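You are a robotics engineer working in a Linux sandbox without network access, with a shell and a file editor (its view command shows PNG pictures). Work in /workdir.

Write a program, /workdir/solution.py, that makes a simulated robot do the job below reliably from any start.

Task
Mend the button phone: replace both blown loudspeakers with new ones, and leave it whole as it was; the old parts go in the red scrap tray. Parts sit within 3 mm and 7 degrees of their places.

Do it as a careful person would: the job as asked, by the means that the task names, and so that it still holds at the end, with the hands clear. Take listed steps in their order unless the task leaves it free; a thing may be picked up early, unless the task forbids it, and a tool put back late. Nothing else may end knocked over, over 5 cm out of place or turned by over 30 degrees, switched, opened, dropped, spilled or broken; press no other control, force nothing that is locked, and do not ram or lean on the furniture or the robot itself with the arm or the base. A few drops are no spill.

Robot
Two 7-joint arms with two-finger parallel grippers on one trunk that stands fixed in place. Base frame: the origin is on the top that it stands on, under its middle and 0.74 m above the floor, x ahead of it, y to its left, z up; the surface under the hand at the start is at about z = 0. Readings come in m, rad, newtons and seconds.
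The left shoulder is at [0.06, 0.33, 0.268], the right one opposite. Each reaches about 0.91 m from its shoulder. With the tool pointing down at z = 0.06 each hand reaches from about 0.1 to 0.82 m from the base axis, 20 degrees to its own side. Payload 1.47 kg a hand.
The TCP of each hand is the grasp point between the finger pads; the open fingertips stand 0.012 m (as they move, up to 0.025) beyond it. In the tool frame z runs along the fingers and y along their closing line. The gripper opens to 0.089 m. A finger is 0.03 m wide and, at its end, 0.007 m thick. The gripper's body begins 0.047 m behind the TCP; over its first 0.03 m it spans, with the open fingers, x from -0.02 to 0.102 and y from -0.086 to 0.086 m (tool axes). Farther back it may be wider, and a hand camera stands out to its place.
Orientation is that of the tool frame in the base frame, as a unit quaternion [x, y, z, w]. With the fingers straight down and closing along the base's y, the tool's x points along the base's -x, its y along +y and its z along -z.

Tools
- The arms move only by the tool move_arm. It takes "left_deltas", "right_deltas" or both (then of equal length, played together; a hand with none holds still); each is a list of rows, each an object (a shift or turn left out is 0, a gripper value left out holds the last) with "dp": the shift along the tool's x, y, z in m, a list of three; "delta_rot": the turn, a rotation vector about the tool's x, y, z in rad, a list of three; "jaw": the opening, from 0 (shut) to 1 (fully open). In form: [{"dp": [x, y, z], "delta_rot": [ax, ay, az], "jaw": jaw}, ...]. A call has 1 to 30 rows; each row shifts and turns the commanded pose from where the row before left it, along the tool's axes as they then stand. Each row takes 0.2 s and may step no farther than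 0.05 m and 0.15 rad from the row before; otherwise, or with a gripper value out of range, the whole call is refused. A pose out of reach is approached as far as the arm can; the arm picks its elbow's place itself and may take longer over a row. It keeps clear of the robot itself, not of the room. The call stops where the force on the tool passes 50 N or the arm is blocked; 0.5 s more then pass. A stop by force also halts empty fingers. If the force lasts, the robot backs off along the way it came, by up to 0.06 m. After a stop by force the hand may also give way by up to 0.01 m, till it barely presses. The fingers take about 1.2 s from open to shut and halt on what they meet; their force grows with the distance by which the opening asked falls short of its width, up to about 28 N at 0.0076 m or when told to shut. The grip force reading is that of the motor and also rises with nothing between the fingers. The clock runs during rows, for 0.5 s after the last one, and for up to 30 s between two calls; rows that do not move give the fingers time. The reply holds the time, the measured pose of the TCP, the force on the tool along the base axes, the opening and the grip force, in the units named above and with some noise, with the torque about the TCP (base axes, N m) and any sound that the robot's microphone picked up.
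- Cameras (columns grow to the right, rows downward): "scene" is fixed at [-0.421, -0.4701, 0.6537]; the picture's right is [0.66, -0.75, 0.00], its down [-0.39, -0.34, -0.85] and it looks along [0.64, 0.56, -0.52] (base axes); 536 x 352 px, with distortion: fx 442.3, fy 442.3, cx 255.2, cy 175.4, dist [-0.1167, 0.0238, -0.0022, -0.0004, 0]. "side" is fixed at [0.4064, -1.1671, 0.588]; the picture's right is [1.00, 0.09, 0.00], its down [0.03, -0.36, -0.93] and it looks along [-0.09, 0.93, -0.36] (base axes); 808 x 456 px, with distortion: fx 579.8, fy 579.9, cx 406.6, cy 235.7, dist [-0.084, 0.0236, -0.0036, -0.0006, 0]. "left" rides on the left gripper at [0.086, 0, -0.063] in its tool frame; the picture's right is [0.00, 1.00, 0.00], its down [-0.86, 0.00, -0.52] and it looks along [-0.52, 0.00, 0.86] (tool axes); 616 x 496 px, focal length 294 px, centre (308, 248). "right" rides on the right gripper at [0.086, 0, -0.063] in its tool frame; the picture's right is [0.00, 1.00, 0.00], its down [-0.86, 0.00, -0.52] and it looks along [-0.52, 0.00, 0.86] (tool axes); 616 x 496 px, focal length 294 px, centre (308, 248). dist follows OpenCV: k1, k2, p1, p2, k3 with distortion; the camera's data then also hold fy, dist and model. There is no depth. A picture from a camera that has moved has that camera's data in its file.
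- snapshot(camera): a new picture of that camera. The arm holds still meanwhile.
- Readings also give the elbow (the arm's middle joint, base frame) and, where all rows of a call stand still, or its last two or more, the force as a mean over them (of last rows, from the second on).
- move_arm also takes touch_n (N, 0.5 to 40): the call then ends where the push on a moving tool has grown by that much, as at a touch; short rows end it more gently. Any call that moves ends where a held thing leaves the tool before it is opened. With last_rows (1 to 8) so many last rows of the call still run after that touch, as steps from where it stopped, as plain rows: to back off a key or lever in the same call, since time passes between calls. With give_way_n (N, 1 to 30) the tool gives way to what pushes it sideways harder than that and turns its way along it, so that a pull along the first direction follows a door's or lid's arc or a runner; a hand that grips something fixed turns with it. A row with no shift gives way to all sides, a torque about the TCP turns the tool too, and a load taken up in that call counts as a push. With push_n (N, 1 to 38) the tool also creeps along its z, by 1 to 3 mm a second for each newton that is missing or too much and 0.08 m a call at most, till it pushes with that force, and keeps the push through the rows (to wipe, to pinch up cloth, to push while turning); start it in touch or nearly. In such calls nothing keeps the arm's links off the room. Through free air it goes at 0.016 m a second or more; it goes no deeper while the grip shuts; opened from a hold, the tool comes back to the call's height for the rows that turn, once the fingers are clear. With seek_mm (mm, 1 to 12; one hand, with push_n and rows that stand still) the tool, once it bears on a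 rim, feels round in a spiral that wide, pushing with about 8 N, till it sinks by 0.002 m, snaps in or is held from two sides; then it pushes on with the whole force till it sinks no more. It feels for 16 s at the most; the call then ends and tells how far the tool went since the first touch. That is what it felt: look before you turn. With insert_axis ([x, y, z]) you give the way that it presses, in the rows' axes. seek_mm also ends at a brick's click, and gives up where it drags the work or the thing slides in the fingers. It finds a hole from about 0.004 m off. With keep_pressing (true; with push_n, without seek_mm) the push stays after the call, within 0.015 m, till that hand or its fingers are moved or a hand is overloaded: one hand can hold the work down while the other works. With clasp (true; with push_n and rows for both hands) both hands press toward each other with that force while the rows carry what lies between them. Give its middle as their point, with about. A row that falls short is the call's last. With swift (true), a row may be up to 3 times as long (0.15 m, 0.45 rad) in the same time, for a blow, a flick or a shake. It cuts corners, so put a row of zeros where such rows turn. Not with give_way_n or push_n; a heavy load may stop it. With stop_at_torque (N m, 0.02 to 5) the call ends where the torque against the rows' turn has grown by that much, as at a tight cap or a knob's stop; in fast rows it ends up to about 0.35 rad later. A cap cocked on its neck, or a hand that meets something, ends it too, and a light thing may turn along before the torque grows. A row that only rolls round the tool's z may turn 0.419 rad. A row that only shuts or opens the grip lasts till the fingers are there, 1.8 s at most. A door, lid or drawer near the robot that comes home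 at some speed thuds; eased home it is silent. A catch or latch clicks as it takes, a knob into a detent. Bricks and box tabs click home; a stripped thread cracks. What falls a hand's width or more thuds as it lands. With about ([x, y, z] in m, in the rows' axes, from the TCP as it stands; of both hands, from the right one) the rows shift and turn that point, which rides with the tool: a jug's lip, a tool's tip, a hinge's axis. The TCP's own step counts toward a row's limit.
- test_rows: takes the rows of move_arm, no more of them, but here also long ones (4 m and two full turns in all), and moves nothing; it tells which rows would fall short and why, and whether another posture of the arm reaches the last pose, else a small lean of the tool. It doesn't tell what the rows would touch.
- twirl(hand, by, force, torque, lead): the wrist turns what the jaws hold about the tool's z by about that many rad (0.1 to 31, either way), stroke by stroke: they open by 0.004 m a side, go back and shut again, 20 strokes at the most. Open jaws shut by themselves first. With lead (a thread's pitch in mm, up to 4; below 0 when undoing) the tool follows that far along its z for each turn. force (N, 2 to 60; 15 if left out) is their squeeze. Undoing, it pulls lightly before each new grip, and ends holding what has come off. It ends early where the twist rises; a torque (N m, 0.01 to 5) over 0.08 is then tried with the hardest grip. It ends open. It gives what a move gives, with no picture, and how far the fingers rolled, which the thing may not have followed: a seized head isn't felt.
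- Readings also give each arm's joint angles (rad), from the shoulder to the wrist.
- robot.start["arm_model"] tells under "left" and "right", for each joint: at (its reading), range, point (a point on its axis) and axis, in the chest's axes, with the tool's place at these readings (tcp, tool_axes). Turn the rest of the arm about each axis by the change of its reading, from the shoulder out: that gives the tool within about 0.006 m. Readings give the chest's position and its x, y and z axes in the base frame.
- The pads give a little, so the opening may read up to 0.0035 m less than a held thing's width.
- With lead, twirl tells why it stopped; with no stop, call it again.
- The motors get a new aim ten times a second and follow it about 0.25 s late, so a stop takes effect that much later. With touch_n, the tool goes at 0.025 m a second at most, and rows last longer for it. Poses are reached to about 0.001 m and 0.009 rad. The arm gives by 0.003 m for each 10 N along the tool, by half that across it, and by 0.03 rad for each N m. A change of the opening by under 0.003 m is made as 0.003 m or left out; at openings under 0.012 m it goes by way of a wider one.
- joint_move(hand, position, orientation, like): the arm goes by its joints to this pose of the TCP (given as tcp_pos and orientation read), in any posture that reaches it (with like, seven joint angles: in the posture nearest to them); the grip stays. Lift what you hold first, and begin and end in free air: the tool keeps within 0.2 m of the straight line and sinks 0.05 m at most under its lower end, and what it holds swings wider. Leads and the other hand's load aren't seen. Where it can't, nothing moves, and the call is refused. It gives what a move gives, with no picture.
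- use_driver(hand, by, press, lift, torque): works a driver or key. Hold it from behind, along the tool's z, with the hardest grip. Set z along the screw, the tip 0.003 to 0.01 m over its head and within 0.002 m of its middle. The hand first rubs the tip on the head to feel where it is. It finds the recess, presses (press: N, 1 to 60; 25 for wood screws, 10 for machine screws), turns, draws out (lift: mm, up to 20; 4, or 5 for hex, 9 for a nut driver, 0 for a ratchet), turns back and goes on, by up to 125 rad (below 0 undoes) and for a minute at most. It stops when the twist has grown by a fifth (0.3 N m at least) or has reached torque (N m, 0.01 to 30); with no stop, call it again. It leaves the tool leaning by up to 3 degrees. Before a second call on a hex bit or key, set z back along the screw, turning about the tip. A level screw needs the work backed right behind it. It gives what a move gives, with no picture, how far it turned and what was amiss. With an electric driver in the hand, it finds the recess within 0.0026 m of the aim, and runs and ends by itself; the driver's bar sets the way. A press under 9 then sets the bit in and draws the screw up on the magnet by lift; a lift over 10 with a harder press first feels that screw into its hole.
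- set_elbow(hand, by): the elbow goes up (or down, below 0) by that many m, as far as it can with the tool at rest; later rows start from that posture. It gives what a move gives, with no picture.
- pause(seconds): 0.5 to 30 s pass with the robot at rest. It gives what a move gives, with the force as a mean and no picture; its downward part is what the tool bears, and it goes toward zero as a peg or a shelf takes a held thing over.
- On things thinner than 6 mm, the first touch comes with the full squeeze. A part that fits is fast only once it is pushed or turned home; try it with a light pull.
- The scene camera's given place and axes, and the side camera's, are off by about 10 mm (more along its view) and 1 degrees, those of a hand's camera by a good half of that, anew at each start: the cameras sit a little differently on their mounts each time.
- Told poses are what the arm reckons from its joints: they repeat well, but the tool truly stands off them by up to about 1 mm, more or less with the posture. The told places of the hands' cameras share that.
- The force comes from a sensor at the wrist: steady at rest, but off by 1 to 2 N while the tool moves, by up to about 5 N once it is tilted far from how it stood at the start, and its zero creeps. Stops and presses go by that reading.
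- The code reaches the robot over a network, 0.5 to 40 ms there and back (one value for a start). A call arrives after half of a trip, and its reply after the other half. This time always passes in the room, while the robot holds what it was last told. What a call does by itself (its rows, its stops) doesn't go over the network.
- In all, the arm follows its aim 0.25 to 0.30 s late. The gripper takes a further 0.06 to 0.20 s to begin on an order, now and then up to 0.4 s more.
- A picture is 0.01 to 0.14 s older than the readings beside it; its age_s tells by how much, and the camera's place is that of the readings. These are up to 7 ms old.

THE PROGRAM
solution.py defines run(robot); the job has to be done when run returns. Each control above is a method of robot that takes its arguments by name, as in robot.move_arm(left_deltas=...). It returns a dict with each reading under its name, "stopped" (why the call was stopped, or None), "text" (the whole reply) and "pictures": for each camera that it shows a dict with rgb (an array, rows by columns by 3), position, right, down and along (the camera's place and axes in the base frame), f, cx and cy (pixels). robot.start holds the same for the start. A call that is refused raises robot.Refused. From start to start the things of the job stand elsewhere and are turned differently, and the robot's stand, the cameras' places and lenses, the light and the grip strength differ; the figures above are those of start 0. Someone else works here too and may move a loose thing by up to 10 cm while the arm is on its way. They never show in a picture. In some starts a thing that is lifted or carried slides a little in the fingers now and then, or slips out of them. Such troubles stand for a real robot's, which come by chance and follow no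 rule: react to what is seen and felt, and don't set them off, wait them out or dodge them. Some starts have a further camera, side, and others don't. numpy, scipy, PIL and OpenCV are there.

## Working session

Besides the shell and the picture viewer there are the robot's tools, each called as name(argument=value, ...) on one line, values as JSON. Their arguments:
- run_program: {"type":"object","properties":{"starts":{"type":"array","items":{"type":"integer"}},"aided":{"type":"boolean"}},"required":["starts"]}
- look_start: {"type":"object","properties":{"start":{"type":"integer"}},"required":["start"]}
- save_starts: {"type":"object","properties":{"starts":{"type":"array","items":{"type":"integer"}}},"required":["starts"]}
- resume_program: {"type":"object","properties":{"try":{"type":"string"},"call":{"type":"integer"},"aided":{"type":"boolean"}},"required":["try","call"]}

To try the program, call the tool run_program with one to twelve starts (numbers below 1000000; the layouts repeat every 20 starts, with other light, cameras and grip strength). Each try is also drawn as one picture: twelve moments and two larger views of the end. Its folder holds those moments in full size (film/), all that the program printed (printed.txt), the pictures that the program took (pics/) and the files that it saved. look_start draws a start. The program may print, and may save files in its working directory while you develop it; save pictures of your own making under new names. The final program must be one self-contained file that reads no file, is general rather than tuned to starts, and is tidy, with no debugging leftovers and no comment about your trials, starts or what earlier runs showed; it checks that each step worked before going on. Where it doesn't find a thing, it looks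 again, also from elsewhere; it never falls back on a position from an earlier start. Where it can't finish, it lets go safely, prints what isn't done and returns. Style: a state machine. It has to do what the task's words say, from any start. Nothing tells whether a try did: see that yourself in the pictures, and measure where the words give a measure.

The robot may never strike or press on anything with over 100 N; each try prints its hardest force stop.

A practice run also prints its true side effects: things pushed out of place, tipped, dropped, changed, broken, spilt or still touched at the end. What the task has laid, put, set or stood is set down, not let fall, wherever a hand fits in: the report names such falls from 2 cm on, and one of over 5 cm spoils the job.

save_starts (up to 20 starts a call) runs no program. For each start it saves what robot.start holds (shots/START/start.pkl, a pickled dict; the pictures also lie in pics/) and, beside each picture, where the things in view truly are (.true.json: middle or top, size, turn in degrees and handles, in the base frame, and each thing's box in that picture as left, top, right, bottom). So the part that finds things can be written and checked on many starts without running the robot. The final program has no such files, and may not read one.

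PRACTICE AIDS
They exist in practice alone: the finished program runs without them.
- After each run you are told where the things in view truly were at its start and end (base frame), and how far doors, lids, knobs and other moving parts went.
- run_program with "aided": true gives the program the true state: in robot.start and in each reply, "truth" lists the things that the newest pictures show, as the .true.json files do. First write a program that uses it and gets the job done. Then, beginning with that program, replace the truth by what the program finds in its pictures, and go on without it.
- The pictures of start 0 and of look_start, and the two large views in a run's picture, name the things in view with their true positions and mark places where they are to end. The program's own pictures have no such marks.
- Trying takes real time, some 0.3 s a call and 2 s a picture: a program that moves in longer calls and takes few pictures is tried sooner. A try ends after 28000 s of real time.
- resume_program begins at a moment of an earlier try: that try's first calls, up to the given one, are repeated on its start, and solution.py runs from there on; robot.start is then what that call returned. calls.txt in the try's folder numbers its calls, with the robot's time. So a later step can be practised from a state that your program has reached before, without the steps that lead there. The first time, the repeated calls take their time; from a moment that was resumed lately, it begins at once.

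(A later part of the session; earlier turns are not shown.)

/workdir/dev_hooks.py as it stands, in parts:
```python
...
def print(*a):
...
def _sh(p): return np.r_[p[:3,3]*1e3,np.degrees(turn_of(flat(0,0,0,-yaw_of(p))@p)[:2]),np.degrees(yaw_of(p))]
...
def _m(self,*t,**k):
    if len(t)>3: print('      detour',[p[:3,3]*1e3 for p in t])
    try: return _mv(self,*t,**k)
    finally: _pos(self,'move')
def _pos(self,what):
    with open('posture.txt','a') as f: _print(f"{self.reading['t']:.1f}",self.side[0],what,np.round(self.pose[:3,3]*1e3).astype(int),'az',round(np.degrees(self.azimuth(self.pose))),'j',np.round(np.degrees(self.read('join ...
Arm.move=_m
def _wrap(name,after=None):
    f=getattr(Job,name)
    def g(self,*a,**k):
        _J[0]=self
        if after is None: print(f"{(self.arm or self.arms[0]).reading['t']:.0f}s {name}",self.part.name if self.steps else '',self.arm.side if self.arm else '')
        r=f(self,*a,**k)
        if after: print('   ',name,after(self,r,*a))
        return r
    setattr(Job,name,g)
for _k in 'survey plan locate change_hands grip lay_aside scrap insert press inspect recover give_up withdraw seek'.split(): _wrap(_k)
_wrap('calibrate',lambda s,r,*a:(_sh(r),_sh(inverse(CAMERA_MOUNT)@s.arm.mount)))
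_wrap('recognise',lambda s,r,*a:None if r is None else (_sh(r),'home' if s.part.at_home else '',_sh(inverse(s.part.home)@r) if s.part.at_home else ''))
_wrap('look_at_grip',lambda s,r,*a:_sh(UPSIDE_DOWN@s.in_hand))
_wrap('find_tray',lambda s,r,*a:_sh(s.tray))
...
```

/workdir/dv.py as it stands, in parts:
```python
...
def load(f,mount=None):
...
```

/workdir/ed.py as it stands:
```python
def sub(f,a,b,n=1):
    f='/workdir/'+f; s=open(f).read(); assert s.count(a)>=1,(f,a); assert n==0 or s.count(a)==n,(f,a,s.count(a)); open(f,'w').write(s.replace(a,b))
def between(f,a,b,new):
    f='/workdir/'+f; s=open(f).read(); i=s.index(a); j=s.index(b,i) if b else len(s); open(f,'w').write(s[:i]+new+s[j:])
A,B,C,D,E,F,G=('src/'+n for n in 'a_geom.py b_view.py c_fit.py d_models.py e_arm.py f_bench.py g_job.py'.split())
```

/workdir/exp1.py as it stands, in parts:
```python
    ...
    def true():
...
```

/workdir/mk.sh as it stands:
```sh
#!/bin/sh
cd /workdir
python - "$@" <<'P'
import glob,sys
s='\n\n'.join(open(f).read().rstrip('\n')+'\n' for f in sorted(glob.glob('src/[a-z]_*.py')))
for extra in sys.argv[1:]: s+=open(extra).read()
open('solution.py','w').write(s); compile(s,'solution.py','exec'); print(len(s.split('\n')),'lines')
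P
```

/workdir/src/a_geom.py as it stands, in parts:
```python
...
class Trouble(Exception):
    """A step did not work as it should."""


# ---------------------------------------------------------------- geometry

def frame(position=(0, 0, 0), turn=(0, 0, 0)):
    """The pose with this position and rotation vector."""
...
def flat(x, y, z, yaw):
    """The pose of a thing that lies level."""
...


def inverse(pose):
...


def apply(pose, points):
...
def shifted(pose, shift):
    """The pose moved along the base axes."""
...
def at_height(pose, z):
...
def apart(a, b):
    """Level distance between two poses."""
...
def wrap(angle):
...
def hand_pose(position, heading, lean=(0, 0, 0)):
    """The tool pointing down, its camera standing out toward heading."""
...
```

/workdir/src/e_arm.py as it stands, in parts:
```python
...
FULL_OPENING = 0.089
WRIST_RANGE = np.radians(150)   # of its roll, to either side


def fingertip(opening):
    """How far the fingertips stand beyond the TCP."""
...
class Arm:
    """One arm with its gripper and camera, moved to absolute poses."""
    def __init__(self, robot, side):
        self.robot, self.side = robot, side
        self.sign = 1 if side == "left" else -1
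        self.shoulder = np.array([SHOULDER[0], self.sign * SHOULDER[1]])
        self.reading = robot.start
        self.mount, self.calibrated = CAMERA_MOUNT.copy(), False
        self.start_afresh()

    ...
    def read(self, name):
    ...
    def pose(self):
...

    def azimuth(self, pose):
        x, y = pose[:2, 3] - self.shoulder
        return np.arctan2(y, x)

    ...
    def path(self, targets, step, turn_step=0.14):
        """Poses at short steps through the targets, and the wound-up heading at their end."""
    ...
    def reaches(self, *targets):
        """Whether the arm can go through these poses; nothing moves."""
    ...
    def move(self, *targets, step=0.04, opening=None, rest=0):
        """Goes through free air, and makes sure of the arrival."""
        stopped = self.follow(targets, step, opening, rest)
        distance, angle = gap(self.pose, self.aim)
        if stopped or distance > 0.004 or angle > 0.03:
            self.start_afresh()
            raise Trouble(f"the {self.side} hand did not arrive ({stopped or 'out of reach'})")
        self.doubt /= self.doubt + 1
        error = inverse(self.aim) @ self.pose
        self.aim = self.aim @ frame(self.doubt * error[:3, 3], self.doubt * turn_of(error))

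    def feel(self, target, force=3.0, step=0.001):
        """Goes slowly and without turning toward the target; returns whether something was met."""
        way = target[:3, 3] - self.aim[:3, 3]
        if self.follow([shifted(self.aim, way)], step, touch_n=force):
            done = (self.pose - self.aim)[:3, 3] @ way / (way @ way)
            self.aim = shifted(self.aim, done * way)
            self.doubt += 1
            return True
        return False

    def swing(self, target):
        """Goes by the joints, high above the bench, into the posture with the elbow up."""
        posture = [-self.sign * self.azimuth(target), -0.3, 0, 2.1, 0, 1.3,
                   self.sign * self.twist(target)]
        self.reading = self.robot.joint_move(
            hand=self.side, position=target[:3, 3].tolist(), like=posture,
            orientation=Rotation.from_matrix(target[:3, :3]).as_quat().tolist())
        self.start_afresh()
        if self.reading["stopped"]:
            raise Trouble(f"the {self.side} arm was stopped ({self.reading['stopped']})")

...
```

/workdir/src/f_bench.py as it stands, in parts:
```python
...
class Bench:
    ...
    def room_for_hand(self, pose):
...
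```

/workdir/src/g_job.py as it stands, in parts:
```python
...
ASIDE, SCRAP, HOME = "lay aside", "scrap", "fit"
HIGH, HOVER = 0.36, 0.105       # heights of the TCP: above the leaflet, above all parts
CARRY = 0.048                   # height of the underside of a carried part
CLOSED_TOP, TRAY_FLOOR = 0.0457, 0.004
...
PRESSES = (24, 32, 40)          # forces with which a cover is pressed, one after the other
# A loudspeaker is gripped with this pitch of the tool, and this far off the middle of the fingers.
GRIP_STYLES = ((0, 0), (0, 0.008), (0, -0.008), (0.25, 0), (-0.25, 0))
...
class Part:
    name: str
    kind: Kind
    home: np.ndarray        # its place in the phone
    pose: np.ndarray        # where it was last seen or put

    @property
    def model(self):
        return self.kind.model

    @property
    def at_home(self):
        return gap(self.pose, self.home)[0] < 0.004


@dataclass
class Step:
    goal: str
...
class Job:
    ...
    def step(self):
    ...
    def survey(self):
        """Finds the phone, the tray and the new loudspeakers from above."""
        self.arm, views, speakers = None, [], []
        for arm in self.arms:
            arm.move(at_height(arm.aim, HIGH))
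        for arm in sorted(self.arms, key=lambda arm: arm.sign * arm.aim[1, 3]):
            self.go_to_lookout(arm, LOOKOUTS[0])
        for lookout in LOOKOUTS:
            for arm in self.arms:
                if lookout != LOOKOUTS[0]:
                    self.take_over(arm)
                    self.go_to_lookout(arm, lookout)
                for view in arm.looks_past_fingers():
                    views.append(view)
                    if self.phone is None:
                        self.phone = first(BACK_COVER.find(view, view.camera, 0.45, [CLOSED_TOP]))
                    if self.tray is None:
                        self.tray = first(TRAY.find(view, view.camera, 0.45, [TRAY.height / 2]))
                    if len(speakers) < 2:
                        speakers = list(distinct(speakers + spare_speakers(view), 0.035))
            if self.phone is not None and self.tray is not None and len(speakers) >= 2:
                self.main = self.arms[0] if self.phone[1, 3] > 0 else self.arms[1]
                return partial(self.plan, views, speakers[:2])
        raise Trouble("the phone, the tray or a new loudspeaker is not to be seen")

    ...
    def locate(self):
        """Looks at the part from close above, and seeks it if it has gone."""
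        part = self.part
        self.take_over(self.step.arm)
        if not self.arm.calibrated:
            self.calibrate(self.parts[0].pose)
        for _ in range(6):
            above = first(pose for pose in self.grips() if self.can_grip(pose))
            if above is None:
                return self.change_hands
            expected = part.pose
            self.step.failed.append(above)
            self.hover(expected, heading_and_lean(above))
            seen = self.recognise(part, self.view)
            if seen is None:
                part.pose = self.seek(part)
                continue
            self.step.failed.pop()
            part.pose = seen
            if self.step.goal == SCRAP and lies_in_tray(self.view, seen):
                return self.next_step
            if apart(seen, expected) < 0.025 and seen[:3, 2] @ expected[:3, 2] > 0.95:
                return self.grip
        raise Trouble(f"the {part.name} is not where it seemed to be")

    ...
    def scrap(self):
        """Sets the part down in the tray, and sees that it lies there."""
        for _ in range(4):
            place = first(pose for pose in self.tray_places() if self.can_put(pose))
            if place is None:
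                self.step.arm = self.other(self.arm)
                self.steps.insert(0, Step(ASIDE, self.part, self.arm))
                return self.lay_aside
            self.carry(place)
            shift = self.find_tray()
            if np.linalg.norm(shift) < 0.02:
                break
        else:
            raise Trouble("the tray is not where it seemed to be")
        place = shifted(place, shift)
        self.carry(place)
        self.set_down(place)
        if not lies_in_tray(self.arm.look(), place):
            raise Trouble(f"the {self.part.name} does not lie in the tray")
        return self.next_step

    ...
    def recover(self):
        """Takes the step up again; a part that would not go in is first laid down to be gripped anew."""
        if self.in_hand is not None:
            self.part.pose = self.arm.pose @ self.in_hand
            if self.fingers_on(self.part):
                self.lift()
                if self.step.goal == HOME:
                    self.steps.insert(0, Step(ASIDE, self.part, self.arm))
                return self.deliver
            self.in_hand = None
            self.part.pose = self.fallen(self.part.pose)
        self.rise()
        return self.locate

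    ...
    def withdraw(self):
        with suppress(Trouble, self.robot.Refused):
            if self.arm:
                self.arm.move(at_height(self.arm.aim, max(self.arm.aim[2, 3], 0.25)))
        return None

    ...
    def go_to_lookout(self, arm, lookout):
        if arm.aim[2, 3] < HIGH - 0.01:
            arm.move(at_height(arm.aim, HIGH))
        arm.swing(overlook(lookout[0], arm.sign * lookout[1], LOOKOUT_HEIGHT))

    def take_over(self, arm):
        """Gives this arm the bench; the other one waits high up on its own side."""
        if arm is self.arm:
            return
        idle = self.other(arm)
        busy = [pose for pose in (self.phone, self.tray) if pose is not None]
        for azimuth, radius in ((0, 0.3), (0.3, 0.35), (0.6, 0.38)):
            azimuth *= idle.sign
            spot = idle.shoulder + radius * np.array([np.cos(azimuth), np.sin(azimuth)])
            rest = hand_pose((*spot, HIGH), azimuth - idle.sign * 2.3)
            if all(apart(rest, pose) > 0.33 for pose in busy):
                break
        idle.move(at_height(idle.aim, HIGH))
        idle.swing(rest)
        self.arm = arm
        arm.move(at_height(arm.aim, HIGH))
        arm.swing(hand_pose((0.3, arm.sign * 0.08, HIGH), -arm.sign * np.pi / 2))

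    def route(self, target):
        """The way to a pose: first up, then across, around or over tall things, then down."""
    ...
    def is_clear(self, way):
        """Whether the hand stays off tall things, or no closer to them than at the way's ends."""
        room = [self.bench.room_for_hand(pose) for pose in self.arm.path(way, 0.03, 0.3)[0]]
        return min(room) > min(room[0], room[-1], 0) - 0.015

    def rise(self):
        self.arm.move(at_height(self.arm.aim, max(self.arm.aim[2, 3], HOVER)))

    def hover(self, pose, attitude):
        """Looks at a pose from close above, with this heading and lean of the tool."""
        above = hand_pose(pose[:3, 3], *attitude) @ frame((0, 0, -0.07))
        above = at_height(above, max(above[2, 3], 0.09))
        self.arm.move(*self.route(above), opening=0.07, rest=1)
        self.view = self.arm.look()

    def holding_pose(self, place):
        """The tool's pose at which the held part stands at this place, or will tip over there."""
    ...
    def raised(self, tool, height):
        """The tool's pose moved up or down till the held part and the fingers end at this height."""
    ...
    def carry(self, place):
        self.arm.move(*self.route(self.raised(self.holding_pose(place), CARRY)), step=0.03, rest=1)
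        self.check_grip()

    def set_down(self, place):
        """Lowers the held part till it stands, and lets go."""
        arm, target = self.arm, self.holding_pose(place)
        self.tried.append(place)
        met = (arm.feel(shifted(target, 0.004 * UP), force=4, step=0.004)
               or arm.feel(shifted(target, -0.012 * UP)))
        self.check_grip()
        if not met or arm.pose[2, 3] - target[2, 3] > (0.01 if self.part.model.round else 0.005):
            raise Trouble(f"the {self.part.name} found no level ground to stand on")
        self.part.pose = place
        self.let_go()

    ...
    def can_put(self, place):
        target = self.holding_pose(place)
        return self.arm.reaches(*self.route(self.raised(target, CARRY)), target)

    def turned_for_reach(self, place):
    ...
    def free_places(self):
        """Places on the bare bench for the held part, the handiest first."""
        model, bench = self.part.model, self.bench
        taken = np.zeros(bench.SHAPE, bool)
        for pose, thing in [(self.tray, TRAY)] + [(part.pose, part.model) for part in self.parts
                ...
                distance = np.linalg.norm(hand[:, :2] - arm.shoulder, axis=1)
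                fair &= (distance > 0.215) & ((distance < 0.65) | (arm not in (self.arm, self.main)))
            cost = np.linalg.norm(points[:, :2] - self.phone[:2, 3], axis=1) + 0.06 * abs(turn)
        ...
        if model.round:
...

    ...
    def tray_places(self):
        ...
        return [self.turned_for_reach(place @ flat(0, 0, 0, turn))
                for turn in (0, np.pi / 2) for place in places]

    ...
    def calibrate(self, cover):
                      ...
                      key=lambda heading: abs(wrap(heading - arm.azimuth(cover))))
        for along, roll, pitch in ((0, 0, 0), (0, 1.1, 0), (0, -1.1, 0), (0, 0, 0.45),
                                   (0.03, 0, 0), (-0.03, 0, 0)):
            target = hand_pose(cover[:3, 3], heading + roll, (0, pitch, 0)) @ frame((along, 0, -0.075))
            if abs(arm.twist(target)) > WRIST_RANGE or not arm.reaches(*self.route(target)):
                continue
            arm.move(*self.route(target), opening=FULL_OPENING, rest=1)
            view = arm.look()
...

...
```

```bash
cd /workdir; cat > tmp/p1.py <<'P'
import sys,re,numpy as np
for run in sys.argv[1:]:
    print(run); last=None
    for l in open(f'runs/{run}/posture.txt'):
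        w=l.split(); n=[float(x) for x in re.findall(r'-?\d+\.?\d*',l)]
        t,x,y,z,az=n[:5]; j=n[5:12]; e=np.array(n[12:15]); sh=np.array([60,330 if w[1]=='l' else -330])
        d=np.array([x,y])-sh; r=np.linalg.norm(d); d/=r; lat=d[0]*(e[1]-sh[1])-d[1]*(e[0]-sh[0])
        key=(w[1],round(x/40),round(y/40),round(lat/40))
        if (abs(lat)>70 or w[2]!='move') and key!=last: print(' ',t,w[1],w[2],int(x),int(y),int(z),'r',int(r),'az',int(az),'j',*map(int,j[:4]),'elbow',*map(int,e),'lat',int(lat))
        last=key
P
python tmp/p1.py 028_start38 028_start46; for r in 38 46; do grep -B8 -A3 "trouble" runs/028_start$r/log.txt | sed -e 's/array(//g; s/loudspeaker//; s/  */ /g; s/\[ /[/g' | cut -c1-200; echo ------; done
```

```text
028_start38
  0.9 l move 392 246 360 r 342 az -14 j 52 -30 -28 120 elbow 13 431 544 lat 86
  38.1 l move 218 191 115 r 210 az -41 j 60 -116 -81 181 elbow -30 587 148 lat 133
  40.2 l move 222 122 120 r 263 az -52 j 120 -76 -65 160 elbow 239 548 362 lat 275
  41.9 l move 221 180 121 r 220 az -43 j 104 -85 -60 167 elbow 176 599 319 lat 275
  54.3 l move 332 161 74 r 320 az -32 j 113 -78 -80 151 elbow 220 571 337 lat 289
  63.9 l move 225 161 111 r 236 az -46 j 109 -80 -64 165 elbow 196 584 342 lat 274
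  73.7 l move 123 124 77 r 215 az -73 j 127 -73 -67 172 elbow 262 522 373 lat 249
  83.4 l move 225 160 111 r 236 az -46 j 110 -83 -65 165 elbow 203 584 329 lat 279
  84.6 l move 225 110 79 r 275 az -53 j 124 -75 -76 160 elbow 259 533 357 lat 281
  94.0 l move 324 272 76 r 270 az -12 j 86 -85 -77 160 elbow 89 624 307 lat 293
  103.6 l move 225 112 107 r 273 az -53 j 121 -70 -68 159 elbow 241 534 386 lat 267
  127.1 l move 223 210 108 r 202 az -36 j 67 -60 -39 175 elbow -1 558 450 lat 147
  128.2 l move 225 210 77 r 204 az -36 j 66 -52 -43 177 elbow 10 535 478 lat 136
  138.3 l move 218 -247 78 r 598 az -75 j 101 39 -33 94 elbow 45 110 468 lat -72
  139.8 l move 220 -247 79 r 598 az -74 j 101 39 -33 94 elbow 47 110 468 lat -71
  167.5 l move 225 112 78 r 273 az -53 j 112 -47 -67 163 elbow 180 497 484 lat 196
  180.2 l move 199 -67 89 r 420 az -71 j 169 -32 -97 135 elbow 228 310 513 lat 151
  192.9 l move 225 210 77 r 204 az -36 j 82 -70 -62 175 elbow 71 601 391 lat 225
  205.5 l move 324 321 90 r 264 az -2 j 70 -75 -72 162 elbow 12 609 361 lat 277
  207.0 l move 324 271 50 r 270 az -13 j 83 -69 -82 162 elbow 79 605 380 lat 272
  216.2 l move 224 111 75 r 273 az -53 j 118 -57 -72 162 elbow 216 515 441 lat 235
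  224.4 l move 225 160 112 r 236 az -46 j 102 -69 -60 166 elbow 161 578 399 lat 245
  235.0 l move 124 124 90 r 215 az -73 j 116 -60 -54 173 elbow 201 528 440 lat 193
  247.4 l move 140 56 90 r 285 az -74 j 132 -43 -64 160 elbow 217 434 498 lat 179
  248.6 l move 139 40 49 r 300 az -75 j 144 -32 -78 159 elbow 209 375 522 lat 155
  257.4 l move 224 145 76 r 247 az -48 j 104 -56 -66 167 elbow 163 542 450 lat 217
  266.1 l move 225 160 112 r 236 az -46 j 98 -63 -56 167 elbow 137 570 427 lat 222
  268.0 l move 332 160 90 r 320 az -32 j 107 -54 -76 153 elbow 175 536 449 lat 235
  277.8 l move 225 159 74 r 237 az -46 j 100 -58 -66 169 elbow 149 555 441 lat 220
  278.6 l move 225 160 69 r 236 az -46 j 100 -58 -67 169 elbow 148 555 442 lat 219
  284.8 l move 225 160 105 r 236 az -46 j 98 -63 -58 168 elbow 138 569 427 lat 222
  287.8 l move 225 161 78 r 236 az -46 j 99 -59 -64 169 elbow 144 558 440 lat 219
  295.1 l move 226 160 115 r 237 az -46 j 98 -63 -56 167 elbow 136 570 426 lat 222
028_start46
  1.0 l move 397 308 360 r 337 az -4 j 78 -48 -45 118 elbow 56 528 490 lat 197
  311.6 l move 176 149 89 r 214 az -57 j 40 -45 23 176 elbow -86 426 509 lat -71
 look v032 [([0.225, 0.16, 0.035], -90.0, 0)]
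 lies_at_home (np.True_, [-0.2, 0.1, 0.1, 0.2, -0.3, -0. ]))
done: fit the inner cover
233s locate battery left
 look v033 [([0.124, 0.125, 0.006], -90.0, 0)]
 recognise ([124. , 124.7, 10.9, 0.2, -0.2, -90.1]), '', '')
235s grip battery left
 238.4 {'touch_n': 4} [124.6 123.6 27.7] [-0.3, 0.1, 0.1] 0.0547
trouble: the fingers missed the battery
242s recover battery left
242s locate battery left
 look v034 [([0.139, 0.055, 0.006], -91.0, 0)]
------
done: lay aside the inner cover
99s locate blown left
 look v017 [([0.275, 0.209, 0.033], -90.0, 0), ([0.275, 0.111, 0.033], -90.0, 0)]
 recognise ([274.1, 111.5, 37.8, 0. , 0. , -90. ]), 'home', [0., 0., 0., 0., 0., 0.]))
101s grip blown left
 104.2 {'touch_n': 4} [274.4 111.3 57.6] [0.3, -0.1, -0.2] 0.0345
108s scrap blown left
 110.7 row 12 (left hand): the held thing left the tool; the commanded pose is now the measured one [273. -203.2 77.5] [0.1, 0.0, 0.0] 0.0
trouble: the left hand did not arrive (stopped in row 12 (left hand): the held thing left the tool; the commanded pose is now the measured one)
111s recover blown left
112s locate blown left
 look v018 [([0.276, -0.14, 0.005], -104.0, 0)]
--
184s locate new left
 look v028 [([0.226, 0.001, 0.009], 69.0, 30), ([0.274, 0.111, 0.033], -31.0, 0)]
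 recognise ([227. , 3.1, 14. , 28.3, 0.9, 149.7]), '', '')
 look v029 [([0.226, 0.001, 0.009], 69.0, 30), ([0.274, 0.111, 0.033], -31.0, 0)]
 recognise ([227.3, 4.2, 15. , 29.7, 5.7, 152.4]), '', '')
194s grip new left
 197.0 {'touch_n': 4} [226.1 1.8 34.3] [0.6, -0.3, 0.2] 0.0336
201s insert new left
trouble: the new sits badly between the fingers
201s recover new left
202s lay_aside new left
 look v030 [([0.362, 0.028, 0.057], -92.0, 30), ([0.274, 0.111, 0.033], -31.0, 0)]
--
 look v037 [([0.275, 0.16, 0.035], -90.0, 0)]
 lies_at_home (np.True_, [0.2, -0.1, 0.2, -0.3, 0. , 0.1]))
done: fit the inner cover
276s locate battery left
 look v038 [([0.377, 0.107, 0.006], -90.0, 0)]
 recognise ([375.8, 107.3, 11. , -0.1, 0.1, -89.9]), '', '')
278s grip battery left
 281.4 {'touch_n': 4} [375.8 106.9 28.2] [0.7, -0.4, 0.3] 0.0549
trouble: the fingers missed the battery
284s recover battery left
285s locate battery left
 look v039 [([0.402, 0.059, 0.006], -90.0, 0)]
------
```

```bash
cd /workdir; cp -r src old/src_028; python - <<'P'
from ed import *
sub(E,'''WRIST_RANGE = np.radians(150)   # of its roll, to either side
''','''WRIST_RANGE = np.radians(150)   # of its roll, to either side
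HIGH = 0.36                     # height of the TCP at which the hand is above all things
CRAMPED = 0.22                  # closer than this to the shoulder, the elbow has to swing out
''')
sub(G,'''HIGH, HOVER = 0.36, 0.105       # heights of the TCP: above the leaflet, above all parts
''','''HOVER = 0.105                   # height of the TCP at which the fingers are above all parts
''')
sub(E,'''    def azimuth(self, pose):
''','''    @property
    def elbow_out(self):
        """Whether the elbow stands well to the side of the line from the shoulder to the hand."""
        along = flat(*self.shoulder, 0, self.azimuth(self.aim))
        return abs(apply(inverse(along), self.read("elbow"))[1]) > 0.08

    def stretch(self, pose):
        return np.linalg.norm(pose[:2, 3] - self.shoulder)

    def azimuth(self, pose):
''')
sub(E,'''    def feel(self, target, force=3.0, step=0.001):
''','''    def travel(self, *targets, step=0.04, **options):
        """A longer move.  An elbow that has swung out is raised as soon as there is room for it."""
        poses = self.path(targets, step)[0][1:]
        while self.elbow_out:
            self.reading = self.robot.set_elbow(hand=self.side, by=0.4)
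            self.doubt += 1
            if not self.elbow_out or len(poses) < 3:
                break
            self.move(*poses[:2])
            poses = poses[2:]
        self.move(*poses, **options)

    def climb(self):
        """Rises above all things; a stretched arm draws in for that."""
        if self.aim[2, 3] < HIGH - 0.01:
            inward = (self.shoulder - self.aim[:2, 3]) * max(1 - 0.5 / self.stretch(self.aim), 0)
            self.travel(at_height(shifted(self.aim, (*inward, 0)), HIGH))

    def feel(self, target, force=3.0, step=0.001):
''')
sub(G,'''            arm.move(at_height(arm.aim, HIGH))
        for arm in sorted''','''            arm.climb()
        for arm in sorted''')
sub(G,'''        if arm.aim[2, 3] < HIGH - 0.01:
            arm.move(at_height(arm.aim, HIGH))
''','''        arm.climb()
''')
sub(G,'''        idle.move(at_height(idle.aim, HIGH))
''','''        idle.climb()
''')
sub(G,'''        arm.move(at_height(arm.aim, HIGH))
''','''        arm.climb()
''')
sub(G,'''self.arm.move(*self.route(above), opening=0.07, rest=1)''','''self.arm.travel(*self.route(above), opening=0.07, rest=1)''')
sub(G,'''        self.arm.move(*self.route(self.raised(self.holding_pose(place), CARRY)), step=0.03, rest=1)
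''','''        above = self.raised(self.holding_pose(place), CARRY)
        self.arm.travel(*self.route(above), step=0.03, rest=1)
''')
sub(G,'''            arm.move(*self.route(target), opening=FULL_OPENING, rest=1)''','''            arm.travel(*self.route(target), opening=FULL_OPENING, rest=1)''')
sub(G,'''        """Whether the hand stays off tall things, or no closer to them than at the way's ends."""
        room = [self.bench.room_for_hand(pose) for pose in self.arm.path(way, 0.03, 0.3)[0]]
        return min(room) > min(room[0], room[-1], 0) - 0.015
''','''        """Whether the hand keeps off tall things and its shoulder, or as far as at the ends."""
        poses = self.arm.path(way, 0.03, 0.3)[0]
        rooms = ([self.bench.room_for_hand(pose) for pose in poses],
                 [self.arm.stretch(pose) - CRAMPED for pose in poses])
        return all(min(room) > min(room[0], room[-1], 0) - 0.015 for room in rooms)
''')
sub(G,'''fair &= (distance > 0.215) & ((distance < 0.65) | (arm not in (self.arm, self.main)))''','''fair &= (distance > CRAMPED) & ((distance < 0.65) | (arm not in (self.arm, self.main)))''')
sub(G,'''        for along, roll, pitch in ((0, 0, 0), (0, 1.1, 0), (0, -1.1, 0), (0, 0, 0.45),
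                                   (0.03, 0, 0), (-0.03, 0, 0)):
''','''        inward = np.copysign(1.1, wrap(heading - arm.azimuth(cover)))
        for along, roll, pitch in ((0, 0, 0), (0, inward, 0), (0, inward, 0.45), (0, -inward, 0),
                                   (0.03, 0, 0), (-0.03, 0, 0)):
''')
sub('dev_hooks.py','''    if len(t)>3: print('      detour',[p[:3,3]*1e3 for p in t])
''','')
sub('dev_hooks.py','''Arm.move=_m
''','''Arm.move=_m
_tv=Arm.travel
def _t(self,*t,**k):
    if len(t)>3: print('      detour',[p[:3,3]*1e3 for p in t])
    rb=self.robot; arm=self
    class R:
        def __getattr__(s,n): return getattr(rb,n)
        def set_elbow(s,**kw):
            arm.reading=rb.set_elbow(**kw); _pos(arm,'elbow'); print('      set_elbow',arm.reading['t'],arm.reading['stopped'],_sh(inverse(arm.aim)@arm.pose)); return arm.reading
    self.robot=R()
    try: return _tv(self,*t,**k)
    finally: self.robot=rb
Arm.travel=_t
''')
P
./mk.sh dev_hooks.py; python - <<'P'
import json,glob
for i in range(20):
    T={}
    for f in glob.glob(f'/workdir/shots/{i}/pics/*.true.json')+glob.glob(f'/workdir/shots/{i}/*.true.json'):
        d=json.load(open(f))
        for t in (d if isinstance(d,list) else d.get('things',d.get('truth',[]))): T[t['name']]=t
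    print(i,[(k[-7:],[round(x*1e3) for x in (t.get('centre') or t.get('top') or t.get('middle'))[:2]],t.get('yaw')) for k,t in T.items() if not any(w in k for w in ('speaker','cover','board','body'))])
P
```

```text
1675 lines
0 [('ap tray', [275, -225], -90.0), ('leaflet', [638, 102], -96.0)]
1 [('ap tray', [275, -225], -90.0), ('leaflet', [525, 102], -94.0)]
2 [('ap tray', [275, -225], -90.0), ('leaflet', [507, 290], -86.0)]
3 [('ap tray', [495, -389], -45.0), ('leaflet', [413, -24], -42.0)]
4 [('ap tray', [275, -225], -90.0), ('leaflet', [547, 257], -88.0)]
5 [('ap tray', [275, -225], -90.0), ('leaflet', [644, 233], -91.0)]
6 [('ap tray', [275, -225], -90.0), ('leaflet', [563, 54], -97.0)]
7 [('ap tray', [275, -225], -90.0), ('leaflet', [616, 135], -100.0)]
8 [('ap tray', [275, -225], -90.0), ('leaflet', [597, 113], -88.0)]
9 [('ap tray', [275, -225], -90.0), ('leaflet', [548, 240], -73.0)]
10 [('ap tray', [275, -225], -90.0), ('leaflet', [511, 62], -97.0)]
11 [('ap tray', [275, -225], -90.0), ('leaflet', [605, 138], -107.0)]
12 [('ap tray', [275, -225], -90.0), ('leaflet', [516, 41], -98.0)]
13 [('ap tray', [225, -275], -90.0), ('leaflet', [501, 225], -79.0)]
14 [('ap tray', [275, -225], -90.0), ('leaflet', [629, 181], -90.0)]
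15 [('ap tray', [275, -225], -90.0), ('leaflet', [588, 273], -89.0)]
16 [('ap tray', [175, -225], -90.0), ('leaflet', [426, 297], -89.0)]
17 [('ap tray', [275, -225], -90.0), ('leaflet', [517, 91], -98.0)]
18 [('ap tray', [225, -225], -90.0), ('leaflet', [547, 143], -104.0)]
19 [('ap tray', [275, -225], -90.0), ('leaflet', [510, 70], -89.0)]
```

run_program(starts=[56,58,43], aided=true)

```text
start 56: the program ran to its end; ended at 146 s after 118 calls; force stops 0; side effects: none; picture: runs/029_start56/film.png
truly, at the start (base frame, m): new loudspeaker middle [0.333, 0.015, 0.01], turned -157.0 degrees; new loudspeaker middle [0.353, -0.153, 0.005], turned 105.0 degrees; button phone body middle [0.175, 0.16, 0.024], turned -90.0 degrees; green back cover middle [0.175, 0.16, 0.038], turned -90.0 degrees; red scrap tray top [0.175, -0.225, 0.004], turned -90.0 degrees; button phone leaflet middle [0.426, 0.297, 0.133], turned -89.0 degrees; spares board middle [0.286, -0.017, 0.004], turned -60.0 degrees
truly, at the end (base frame, m): new loudspeaker middle [0.333, 0.015, 0.01], turned -157.0 degrees; new loudspeaker middle [0.353, -0.153, 0.005], turned 105.0 degrees; thick phone battery middle [0.412, -0.003, 0.006], turned -90.0 degrees; button phone body middle [0.175, 0.16, 0.024], turned -90.0 degrees; grey inner cover middle [0.052, 0.112, 0.007], turned 0.0 degrees; green back cover middle [0.165, -0.047, 0.008], turned -90.0 degrees; blown loudspeaker middle [0.189, -0.204, 0.009], turned -69.0 degrees; red scrap tray top [0.175, -0.225, 0.004], turned -90.0 degrees; red scrap tray middle [0.175, -0.225, 0.013], turned -90.0 degrees; spares board middle [0.286, -0.017, 0.004], turned -60.0 degrees; mug middle [0.59, -0.46,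 0.048], turned 50.0 degrees
real 655s; done 3; ['trouble: the inner cover found no level ground to stand on', 'trouble: the left hand did not arrive (out of reach)', 'trouble: the left hand did not arrive (out of reach)', 'trouble: the left hand did not arrive (out of reach)', 'trouble: the left hand did not arrive (out of reach)', 'trouble: the left hand did not arrive (out of reach)', 'trouble: the left hand did not arrive (out of reach)', 'trouble: the left hand did not arrive (out of reach)', 'trouble: the left hand did not arrive (out of reach)', 'NOT DONE: scrap the blown loudspeaker', 'NOT DONE: scrap the blown loudspeaker', 'NOT DONE: fit the new loudspeaker']

start 58: the program ran to its end; ended at 295 s after 238 calls; force stops 0; side effects: none; picture: runs/029_start58/film.png
truly, at the start (base frame, m): new loudspeaker middle [0.212, -0.064, 0.013], turned -59.0 degrees; new loudspeaker middle [0.047, 0.096, 0.005], turned 79.0 degrees; button phone body middle [0.225, 0.16, 0.024], turned -90.0 degrees; green back cover middle [0.225, 0.16, 0.038], turned -90.0 degrees; red scrap tray top [0.225, -0.225, 0.004], turned -90.0 degrees; button phone leaflet middle [0.547, 0.143, 0.133], turned -104.0 degrees; spares board middle [0.247, -0.045, 0.004], turned -78.0 degrees; red scrap tray middle [0.225, -0.225, 0.013], turned -90.0 degrees
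truly, at the end (base frame, m): new loudspeaker middle [0.225, 0.111, 0.033], turned -58.0 degrees; new loudspeaker middle [0.225, 0.209, 0.033], turned -52.0 degrees; button phone body middle [0.225, 0.16, 0.024], turned -90.0 degrees; green back cover middle [0.225, 0.16, 0.038], turned -90.0 degrees; red scrap tray top [0.225, -0.225, 0.004], turned -90.0 degrees; spares board middle [0.247, -0.045, 0.004], turned -78.0 degrees; button phone leaflet middle [0.547, 0.143, 0.133], turned -104.0 degrees; mug middle [0.64, -0.46, 0.048], turned 50.0 degrees
real 1224s; done 10; []

start 43: the program ran to its end; ended at 797 s after 249 calls; force stops 0; side effects: none; picture: runs/029_start43/film.png
truly, at the start (base frame, m): new loudspeaker middle [0.119, -0.209, 0.005], turned 42.0 degrees; new loudspeaker middle [0.332, -0.394, 0.005], turned -124.0 degrees; button phone body middle [0.223, -0.117, 0.024], turned -45.0 degrees; green back cover middle [0.223, -0.117, 0.038], turned -45.0 degrees; red scrap tray top [0.495, -0.389, 0.004], turned -45.0 degrees; button phone leaflet middle [0.413, -0.024, 0.133], turned -42.0 degrees; red scrap tray middle [0.495, -0.389, 0.013], turned -45.0 degrees; spares board middle [0.378, -0.272, 0.004], turned -45.0 degrees
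truly, at the end (base frame, m): new loudspeaker middle [0.119, -0.209, 0.005], turned 42.0 degrees; new loudspeaker middle [0.332, -0.394, 0.005], turned -124.0 degrees; thick phone battery middle [0.279, -0.315, 0.006], turned -45.0 degrees; button phone body middle [0.223, -0.117, 0.024], turned -45.0 degrees; grey inner cover middle [0.082, -0.039, 0.007], turned 58.0 degrees; green back cover middle [0.313, -0.5, 0.008], turned -45.0 degrees; blown loudspeaker middle [0.188, -0.082, 0.033], turned -45.0 degrees; blown loudspeaker middle [0.257, -0.151, 0.033], turned -45.0 degrees; red scrap tray top [0.495, -0.389, 0.004], turned -45.0 degrees; button phone leaflet middle [0.413, -0.024, 0.133], turned -42.0 degrees; spares board middle [0.378, -0.272, 0.004], turned -45.0 degrees; red scrap tray middle [0.495, -0.389, 0.013], turned -45.0 degrees
real 2825s; done 2; ['trouble: the inner cover found no level ground to stand on', 'trouble: the right hand did not arrive (stopped in row 11 (right hand): the held thing lef', 'trouble: the fingers missed the inner cover', 'trouble: the inner cover is not to be seen', 'trouble: the inner cover is not to be seen', 'trouble: the inner cover is not to be seen', 'trouble: the inner cover is not to be seen', 'trouble: the inner cover is not to be seen', 'NOT DONE: lay aside the inner cover', 'NOT DONE: scrap the blown loudspeaker', 'NOT DONE: scrap the blown loudspeaker', 'NOT DONE: fit the new loudspeaker']
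```

```bash
cd /workdir; f(){ sed -e 's/array(//g; s/loudspeaker//; s/  */ /g; s/\[ /[/g' | cut -c1-250; }; sed -n '/locate inner/,$p' runs/029_start56/log.txt | f | head -60; python tmp/p1.py 029_start56 029_start58 | cut -c1-100
```

```text
89s locate inner cover left
 look v015 [([0.175, 0.16, 0.035], -90.0, 0)]
 recognise ([174.9, 159.6, 42.5, 0.3, -0.1, -90.1]), 'home', [-0. , -0.1, 0.2, 0.3, -0.1, 0. ]))
92s grip inner cover left
 95.3 {'touch_n': 4} [174.6 110. 57.2] [0.0, 0.2, 0.1] 0.0634
 98.6 ['heard: pop'] [174.7 110.6 73.7] [0.2, 0.4, -0.3] 0.0511
100s lay_aside inner cover left
 look v016 [([0.053, 0.112, 0.051], 0.0, 4)]
 look_at_grip [-49.3 -0. -18.3 -0.1 -3.7 0. ]
 106.4 {'touch_n': 4} row 11 (left hand): touch [102.3 111.8 35.7] [0.0, 0.4, 0.4] 0.0508
trouble: the inner cover found no level ground to stand on
106s recover inner cover left
108s lay_aside inner cover left
 set_elbow 108.8 None [-0.1 -0. 0.1 -0. -0. -0. ]
 look v017 [([0.052, 0.112, 0.055], 0.0, 0)]
 look_at_grip [-49.3 -0. -18.1 -0.1 -3.5 0. ]
 113.2 {'touch_n': 4} [102.5 112.1 31.4] [0.1, 0.2, -0.2] 0.0508
 114.8 {'touch_n': 3.0} row 5 (left hand): touch [102.7 111.4 29.1] [0.4, 0.5, 0.2] 0.0508
 set_down [52. 112. 13.5 0. 0. -0.2]
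done: lay aside the inner cover
118s locate blown left
 look v018 [([0.175, 0.209, 0.033], -90.0, 0), ([0.175, 0.111, 0.033], -90.0, 0)]
 recognise ([174.9, 110.6, 38.2, 0. , 0. , -90.2]), 'home', [0., 0., 0., 0., 0., 0.]))
121s grip blown left
 124.3 {'touch_n': 4} [174.7 110.7 57.8] [0.5, 0.2, 0.1] 0.0346
128s scrap blown left
 no reach left [173.6 -203.2 33.6] -83 0.0
 no reach left [179.4 -246.8 33.6] -83 0.0
 no reach left [161.7 -204.8 33.6] -83 0.0
 no reach left [167.5 -248.4 33.6] -83 0.0
 look v019 [([0.188, -0.201, 0.052], -69.0, 0)]
 find_tray [179.5 -228.2 12.5 0. 0. 90. ]
 135.7 {'touch_n': 4} [188.5 -204.7 36.9] [0.1, 0.3, 0.0] 0.0216
 137.6 {'touch_n': 3.0} row 7 (left hand): touch [188.4 -204.8 33.8] [0.3, 0.3, 0.4] 0.0216
 140.3 ['left hand out of reach, approached as far as the arm can: row 2 (row 2: the arm would meet the other arm; short by 0.027 m and 0.0 rad)'] [188.5 -205. 79. ] [0.0, 0.4, -0.1] 0.0335
trouble: the left hand did not arrive (out of reach)
140s recover blown left
 141.1 ['left hand out of reach, approached as far as the arm can: row 1 (row 1: the arm would meet the other arm; short by 0.026 m and 0.0 rad)'] [188.5 -204.9 78.6] [0.3, 0.2, -0.1] 0.0335
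trouble: the left hand did not arrive (out of reach)
141s recover blown left
 141.8 ['left hand out of reach, approached as far as the arm can: row 1 (row 1: the arm would meet the other arm; short by 0.026 m and 0.0 rad)'] [188.4 -204.9 78.6] [0.3, 0.1, -0.3] 0.0335
trouble: the left hand did not arrive (out of reach)
142s recover blown left
 142.6 ['left hand out of reach, approached as far as the arm can: row 1 (row 1: the arm would meet the other arm; short by 0.026 m and 0.0 rad)'] [188.5 -204.9 78.6] [0.4, 0.1, -0.2] 0.0335
trouble: the left hand did not arrive (out of reach)
143s recover blown left
 143.3 ['left hand out of reach, approached as far as the arm can: row 1 (row 1: the arm would meet the other arm; short by 0.026 m and 0.0 rad)'] [188.4 -204.9 78.6] [0.4, 0.4, -0.2] 0.0335
trouble: the left hand did not arrive (out of reach)
143s recover blown left
 144.1 ['left hand out of reach, approached as far as the arm can: row 1 (row 1: the arm would meet the other arm; short by 0.026 m and 0.0 rad)'] [188.5 -204.9 78.6] [0.5, 0.0, -0.3] 0.0335
trouble: the left hand did not arrive (out of reach)
144s recover blown left
 144.9 ['left hand out of reach, approached as far as the arm can: row 1 (row 1: the arm would meet the other arm; short by 0.026 m and 0.0 rad)'] [188.4 -204.9 78.6] [0.4, 0.0, -0.2] 0.0335
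trouble: the left hand did not arrive (out of reach)
145s recover blown left
 145.7 ['left hand out of reach, approached as far as the arm can: row 1 (row 1: the arm would meet the other arm; short by 0.026 m and 0.0 rad)'] [188.5 -204.9 78.6] [0.3, 0.2, -0.3] 0.0335
trouble: the left hand did not arrive (out of reach)
146s give_up blown left
NOT DONE: scrap the blown 
NOT DONE: scrap the blown 
029_start56
  40.7 l move 175 155 120 r 209 az -57 j 22 -61 40 173 elbow -173 387 445 lat -163
  42.3 l elbow 175 155 120 r 209 az -57 j 46 -52 13 175 elbow -87 465 489 lat -48
  103.4 l move 102 112 77 r 222 az -79 j 54 -41 34 175 elbow -57 444 517 lat -93
  117.7 l move 102 112 105 r 222 az -79 j 58 -45 22 173 elbow -47 467 510 lat -79
029_start58
  27.6 l move 254 174 113 r 248 az -39 j 66 -28 -45 158 elbow 53 439 545 lat 80
  29.1 l elbow 253 174 113 r 248 az -39 j 40 -21 -17 158 elbow 26 379 560 lat 16
  34.1 l move 226 160 121 r 237 az -46 j 14 -48 36 169 elbow -131 346 496 lat -125
  35.7 l elbow 226 161 121 r 236 az -46 j 36 -42 11 170 elbow -73 415 521 lat -35
  183.9 l move 47 97 90 r 233 az -93 j 51 -50 52 170 elbow -101 464 480 lat -168
  185.7 l move 47 96 50 r 234 az -93 j 62 -31 42 174 elbow -26 416 540 lat -90
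  193.1 l elbow 47 96 77 r 234 az -93 j 84 -34 12 174 elbow 36 448 540 lat -30
  197.7 l move 225 209 78 r 204 az -36 j 72 -56 -50 177 elbow 27 556 459 lat 162
  211.5 l elbow 225 209 105 r 204 az -36 j 42 -51 -8 177 elbow -80 465 493 lat 26
```

```bash
cd /workdir; f(){ sed -e 's/array(//g; s/loudspeaker//; s/  */ /g; s/\[ /[/g' | cut -c1-250; }; sed -n '/locate inner/,$p' runs/029_start43/log.txt | f | head -50; python tmp/p1.py 029_start43 | cut -c1-100 | head -30
```

```text
93s locate inner cover right
 look v015 [([0.223, -0.117, 0.035], -45.0, 0)]
 recognise ([222.9, -116.9, 42.2, -0.1, -0.3, -45.2]), 'home', [0.2, 0.2, 0.1, -0.1, -0.3, -0. ]))
99s grip inner cover right
 102.4 {'touch_n': 4} [257.2 -151.4 56.3] [-0.5, -0.3, 0.5] 0.0632
 105.6 ['heard: pop'] [257.1 -151.1 72. ] [-0.2, -0.1, 0.1] 0.0508
107s lay_aside inner cover right
 set_elbow 108.3 None [-0.2 0.4 0.6 -0.1 -0. -0.1]
 look v016 [([0.064, -0.136, 0.051], 45.0, 4)]
 look_at_grip [-49. 0.3 -18. -0.1 -4.1 -0.2]
 115.0 {'touch_n': 4} row 11 (right hand): touch [99.3 -100.8 34.9] [-0.2, -0.4, -0.2] 0.0508
trouble: the inner cover found no level ground to stand on
115s recover inner cover right
116s lay_aside inner cover right
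 119.3 row 11 (right hand): the held thing left the tool; the commanded pose is now the measured one [120.7 14.7 84.5] [-0.2, -0.2, 0.1] 0.0032
trouble: the right hand did not arrive (stopped in row 11 (right hand): the held thing left the tool; the commanded pose is now the measured one)
119s recover inner cover right
120s locate inner cover right
 look v017 [([0.064, -0.029, 0.025], 59.0, 57)]
 recognise None
127s seek inner cover right
 look v018 [([0.064, -0.029, 0.025], 59.0, 57)]
 recognise None
 look v019 [([0.064, -0.029, 0.025], 59.0, 57)]
 recognise None
 look v020 [([0.064, -0.029, 0.025], 59.0, 57)]
 recognise ([68.5, -32.4, 30.9, 4.4, -2.9, 56.9]), '', '')
 no reach right [42.3 -74.6 42.9] 57 0.09
 no reach right [42.3 -74.6 42.9] -123 0.09
 166.8 ["right hand out of reach, approached as far as the arm can: row 27 (row 27: the arm would meet the robot's body; short by 0.003 m and 0.0 rad)"] [71.4 -38.2 102. ] [-0.1, -0.2, 0.3] 0.0696
 look v021 [([0.064, -0.029, 0.025], 59.0, 57)]
 recognise ([69.1, -32.1, 29.8, 56.7, -0.4, 58.4]), '', '')
 set_elbow 168.6 None [-0.1 -0.3 -0.2 -0. 0.3 0.4]
 look v022 [([0.064, -0.029, 0.025], 59.0, 57)]
 recognise ([68.3, -32. , 29.2, 56.7, 0. , 58.5]), '', '')
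171s grip inner cover right
 174.7 {'touch_n': 4} row 7 (right hand): touch [53.6 -80.4 44.4] [0.4, 0.0, -0.4] 0.0624
trouble: the fingers missed the inner cover
180s recover inner cover right
180s locate inner cover right
 look v023 [([0.082, -0.039, 0.007], 58.0, 180)]
 recognise None
182s seek inner cover right
 look v024 [([0.082, -0.039, 0.007], 58.0, 180)]
 recognise None
 look v025 [([0.082, -0.039, 0.007], 58.0, 180)]
 recognise None
 look v026 [([0.082, -0.039, 0.007], 58.0, 180)]
 recognise None
 look v027 [([0.082, -0.039, 0.007], 58.0, 180)]
029_start43
  63.5 r move 312 -500 74 r 303 az -34 j 17 -24 -56 160 elbow -17 -398 547 lat -99
  70.9 r move 312 -500 105 r 303 az -34 j 14 -31 -51 159 elbow -50 -399 536 lat -118
  72.0 r elbow 312 -499 105 r 303 az -34 j 0 -25 -37 159 elbow -26 -362 551 lat -74
  99.0 r move 222 -117 112 r 267 az 53 j 0 -50 56 162 elbow -145 -288 480 lat 188
  100.2 r move 258 -152 80 r 266 az 42 j -8 -40 58 165 elbow -99 -264 511 lat 155
  108.3 r elbow 257 -152 75 r 265 az 42 j 32 -25 13 169 elbow -10 -360 556 lat 24
  166.8 r move 71 -38 102 r 292 az 88 j 34 -44 58 162 elbow -115 -396 500 lat 172
  168.6 r elbow 71 -38 102 r 292 az 88 j 87 -27 0 166 elbow 55 -414 554 lat 1
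  171.1 r move 119 -63 90 r 273 az 77 j 115 -29 -80 164 elbow 164 -430 528 lat -123
  172.6 r move 52 -80 60 r 250 az 92 j 122 -32 -83 174 elbow 185 -430 519 lat -121
  175.4 r move 52 -80 46 r 250 az 92 j 131 -33 -91 173 elbow 205 -417 513 lat -142
  182.3 r move 120 -63 90 r 273 az 77 j 116 -26 -81 163 elbow 160 -415 535 lat -116
  186.5 r move 118 -62 200 r 274 az 78 j 89 -43 -51 162 elbow 96 -505 506 lat -72
  297.8 r move 117 -64 200 r 272 az 78 j 6 -30 28 157 elbow -47 -316 545 lat 107
  318.1 r move 118 -64 330 r 272 az 78 j 6 -39 19 144 elbow -89 -329 526 lat 145
  327.9 r elbow 118 -64 330 r 272 az 78 j 16 -38 12 145 elbow -76 -359 531 lat 126
  421.9 r move 119 -63 200 r 273 az 78 j 6 -29 27 157 elbow -45 -317 546 lat 105
  444.4 r move 119 -63 330 r 273 az 78 j 6 -39 19 144 elbow -87 -330 527 lat 143
  454.7 r elbow 119 -63 330 r 273 az 78 j 16 -37 12 144 elbow -75 -358 532 lat 125
  550.8 r move 117 -63 200 r 273 az 78 j 6 -29 28 157 elbow -45 -317 546 lat 105
  573.5 r move 116 -63 330 r 272 az 78 j 6 -39 19 144 elbow -89 -330 526 lat 145
  583.6 r elbow 116 -63 330 r 272 az 78 j 17 -38 11 145 elbow -76 -361 531 lat 126
  681.2 r move 117 -64 200 r 272 az 78 j 6 -29 27 157 elbow -45 -317 546 lat 105
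  704.2 r move 116 -63 330 r 272 az 78 j 6 -39 19 144 elbow -89 -329 526 lat 146
  714.2 r elbow 116 -63 330 r 272 az 78 j 17 -38 11 145 elbow -76 -361 531 lat 126
```

```bash
cd /workdir; python - <<'P'
from ed import *
sub(A,'''    """A step did not work as it should."""
''','''    """A step did not work as it should."""


class OutOfReach(Trouble):
    """The arm fell short of a pose without meeting anything."""
''')
sub(E,'''            raise Trouble(f"the {self.side} hand did not arrive ({stopped or 'out of reach'})")
''','''            if stopped:
                raise Trouble(stopped)
            raise OutOfReach(f"the {self.side} hand did not arrive")
''')
between(E,'''    def climb(self):''','''    def feel(''','''    def rise(self, height):
        """Goes up to this height; where the arm gets stuck, it edges toward its handiest spot."""
        for _ in range(8):
            if self.aim[2, 3] > height - 0.005:
                return
            try:
                self.travel(at_height(self.aim, height))
            except OutOfReach:
                if self.aim[2, 3] < 0.07:
                    raise
                way = self.handy[:3, 3] - self.aim[:3, 3]
                self.move(shifted(self.aim, 0.03 * way * (1, 1, 0) / apart(self.handy, self.aim)))
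        raise OutOfReach(f"the {self.side} hand cannot rise")

''')
sub(E,'''        self.reading = robot.start
''','''        self.handy = hand_pose((0.3, self.sign * 0.08, HIGH), -self.sign * np.pi / 2)
        self.reading = robot.start
''')
sub(E,'''        """Goes by the joints, high above the bench, into the posture with the elbow up."""
''','''        """Goes by the joints, high above the bench, into the posture with the elbow up."""
        self.rise(HIGH)
''')
sub(G,'''            arm.climb()
        for arm in sorted''','''            arm.rise(HIGH)
        for arm in sorted''')
sub(G,'''        arm.climb()
        arm.swing(overlook''','''        arm.swing(overlook''')
sub(G,'''        idle.climb()
''','')
sub(G,'''        arm.climb()
        arm.swing(hand_pose((0.3, arm.sign * 0.08, HIGH), -arm.sign * np.pi / 2))
''','''        arm.swing(arm.handy)
''')
sub(G,'''    def rise(self):
        self.arm.move(at_height(self.arm.aim, max(self.arm.aim[2, 3], HOVER)))

''','')
sub(G,'self.rise()','self.arm.rise(HOVER)',0)
sub(G,'''self.arm.move(at_height(self.arm.aim, max(self.arm.aim[2, 3], 0.25)))''','''self.arm.rise(0.25)''')
sub(G,'''        self.take_over(self.step.arm)
''','''        self.take_over(self.step.arm)
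        if self.step.troubles > 2:
            self.arm.swing(self.arm.handy)
''')
sub(G,'''        place = shifted(place, shift)
        self.carry(place)
''','''        place = shifted(place, shift)
''')
sub(G,'''        arm, target = self.arm, self.holding_pose(place)
        self.tried.append(place)
''','''        arm, target = self.arm, self.holding_pose(place)
        self.tried.append(place)
        self.carry(place)
''')
sub(G,'''        return self.arm.reaches(*self.route(self.raised(target, CARRY)), target)
''','''        return self.arm.reaches(*self.route(self.raised(target, CARRY)), target,
                                at_height(target, HOVER + 0.01))
''')
sub(G,'''                for turn in (0, np.pi / 2) for place in places]''','''                for turn in np.pi / 4 * np.array([0, 2, 1, -1]) for place in places]''')
P
grep -n "HIGH" src/*.py; ./mk.sh dev_hooks.py; grep -n "no reach\|locate\|scrap\|lay_aside" runs/029_start43/log.txt | head -20
```

```text
src/e_arm.py:8:HIGH = 0.36                     # height of the TCP at which the hand is above all things
src/e_arm.py:31:        self.handy = hand_pose((0.3, self.sign * 0.08, HIGH), -self.sign * np.pi / 2)
src/e_arm.py:175:        self.rise(HIGH)
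src/g_job.py:109:            arm.rise(HIGH)
src/g_job.py:350:            rest = hand_pose((*spot, HIGH), azimuth - idle.sign * 2.3)
src/g_job.py:361:        if self.bench is None or height >= HIGH - 0.01:
src/g_job.py:366:        return start, *(way or [at_height(start, HIGH), at_height(end, HIGH)]), target
1688 lines
14:50s locate back cover right
20:59s lay_aside back cover right
27:71s locate battery right
33:83s lay_aside battery right
40:93s locate inner cover right
46:107s lay_aside inner cover right
53:116s lay_aside inner cover right
57:120s locate inner cover right
67:      no reach right [ 42.3 -74.6  42.9] 57 0.09
68:      no reach right [ 42.3 -74.6  42.9] -123 0.09
79:180s locate inner cover right
103:286s locate inner cover right
128:410s locate inner cover right
153:538s locate inner cover right
178:669s locate inner cover right
204:NOT DONE: scrap the blown loudspeaker
205:NOT DONE: scrap the blown loudspeaker
```

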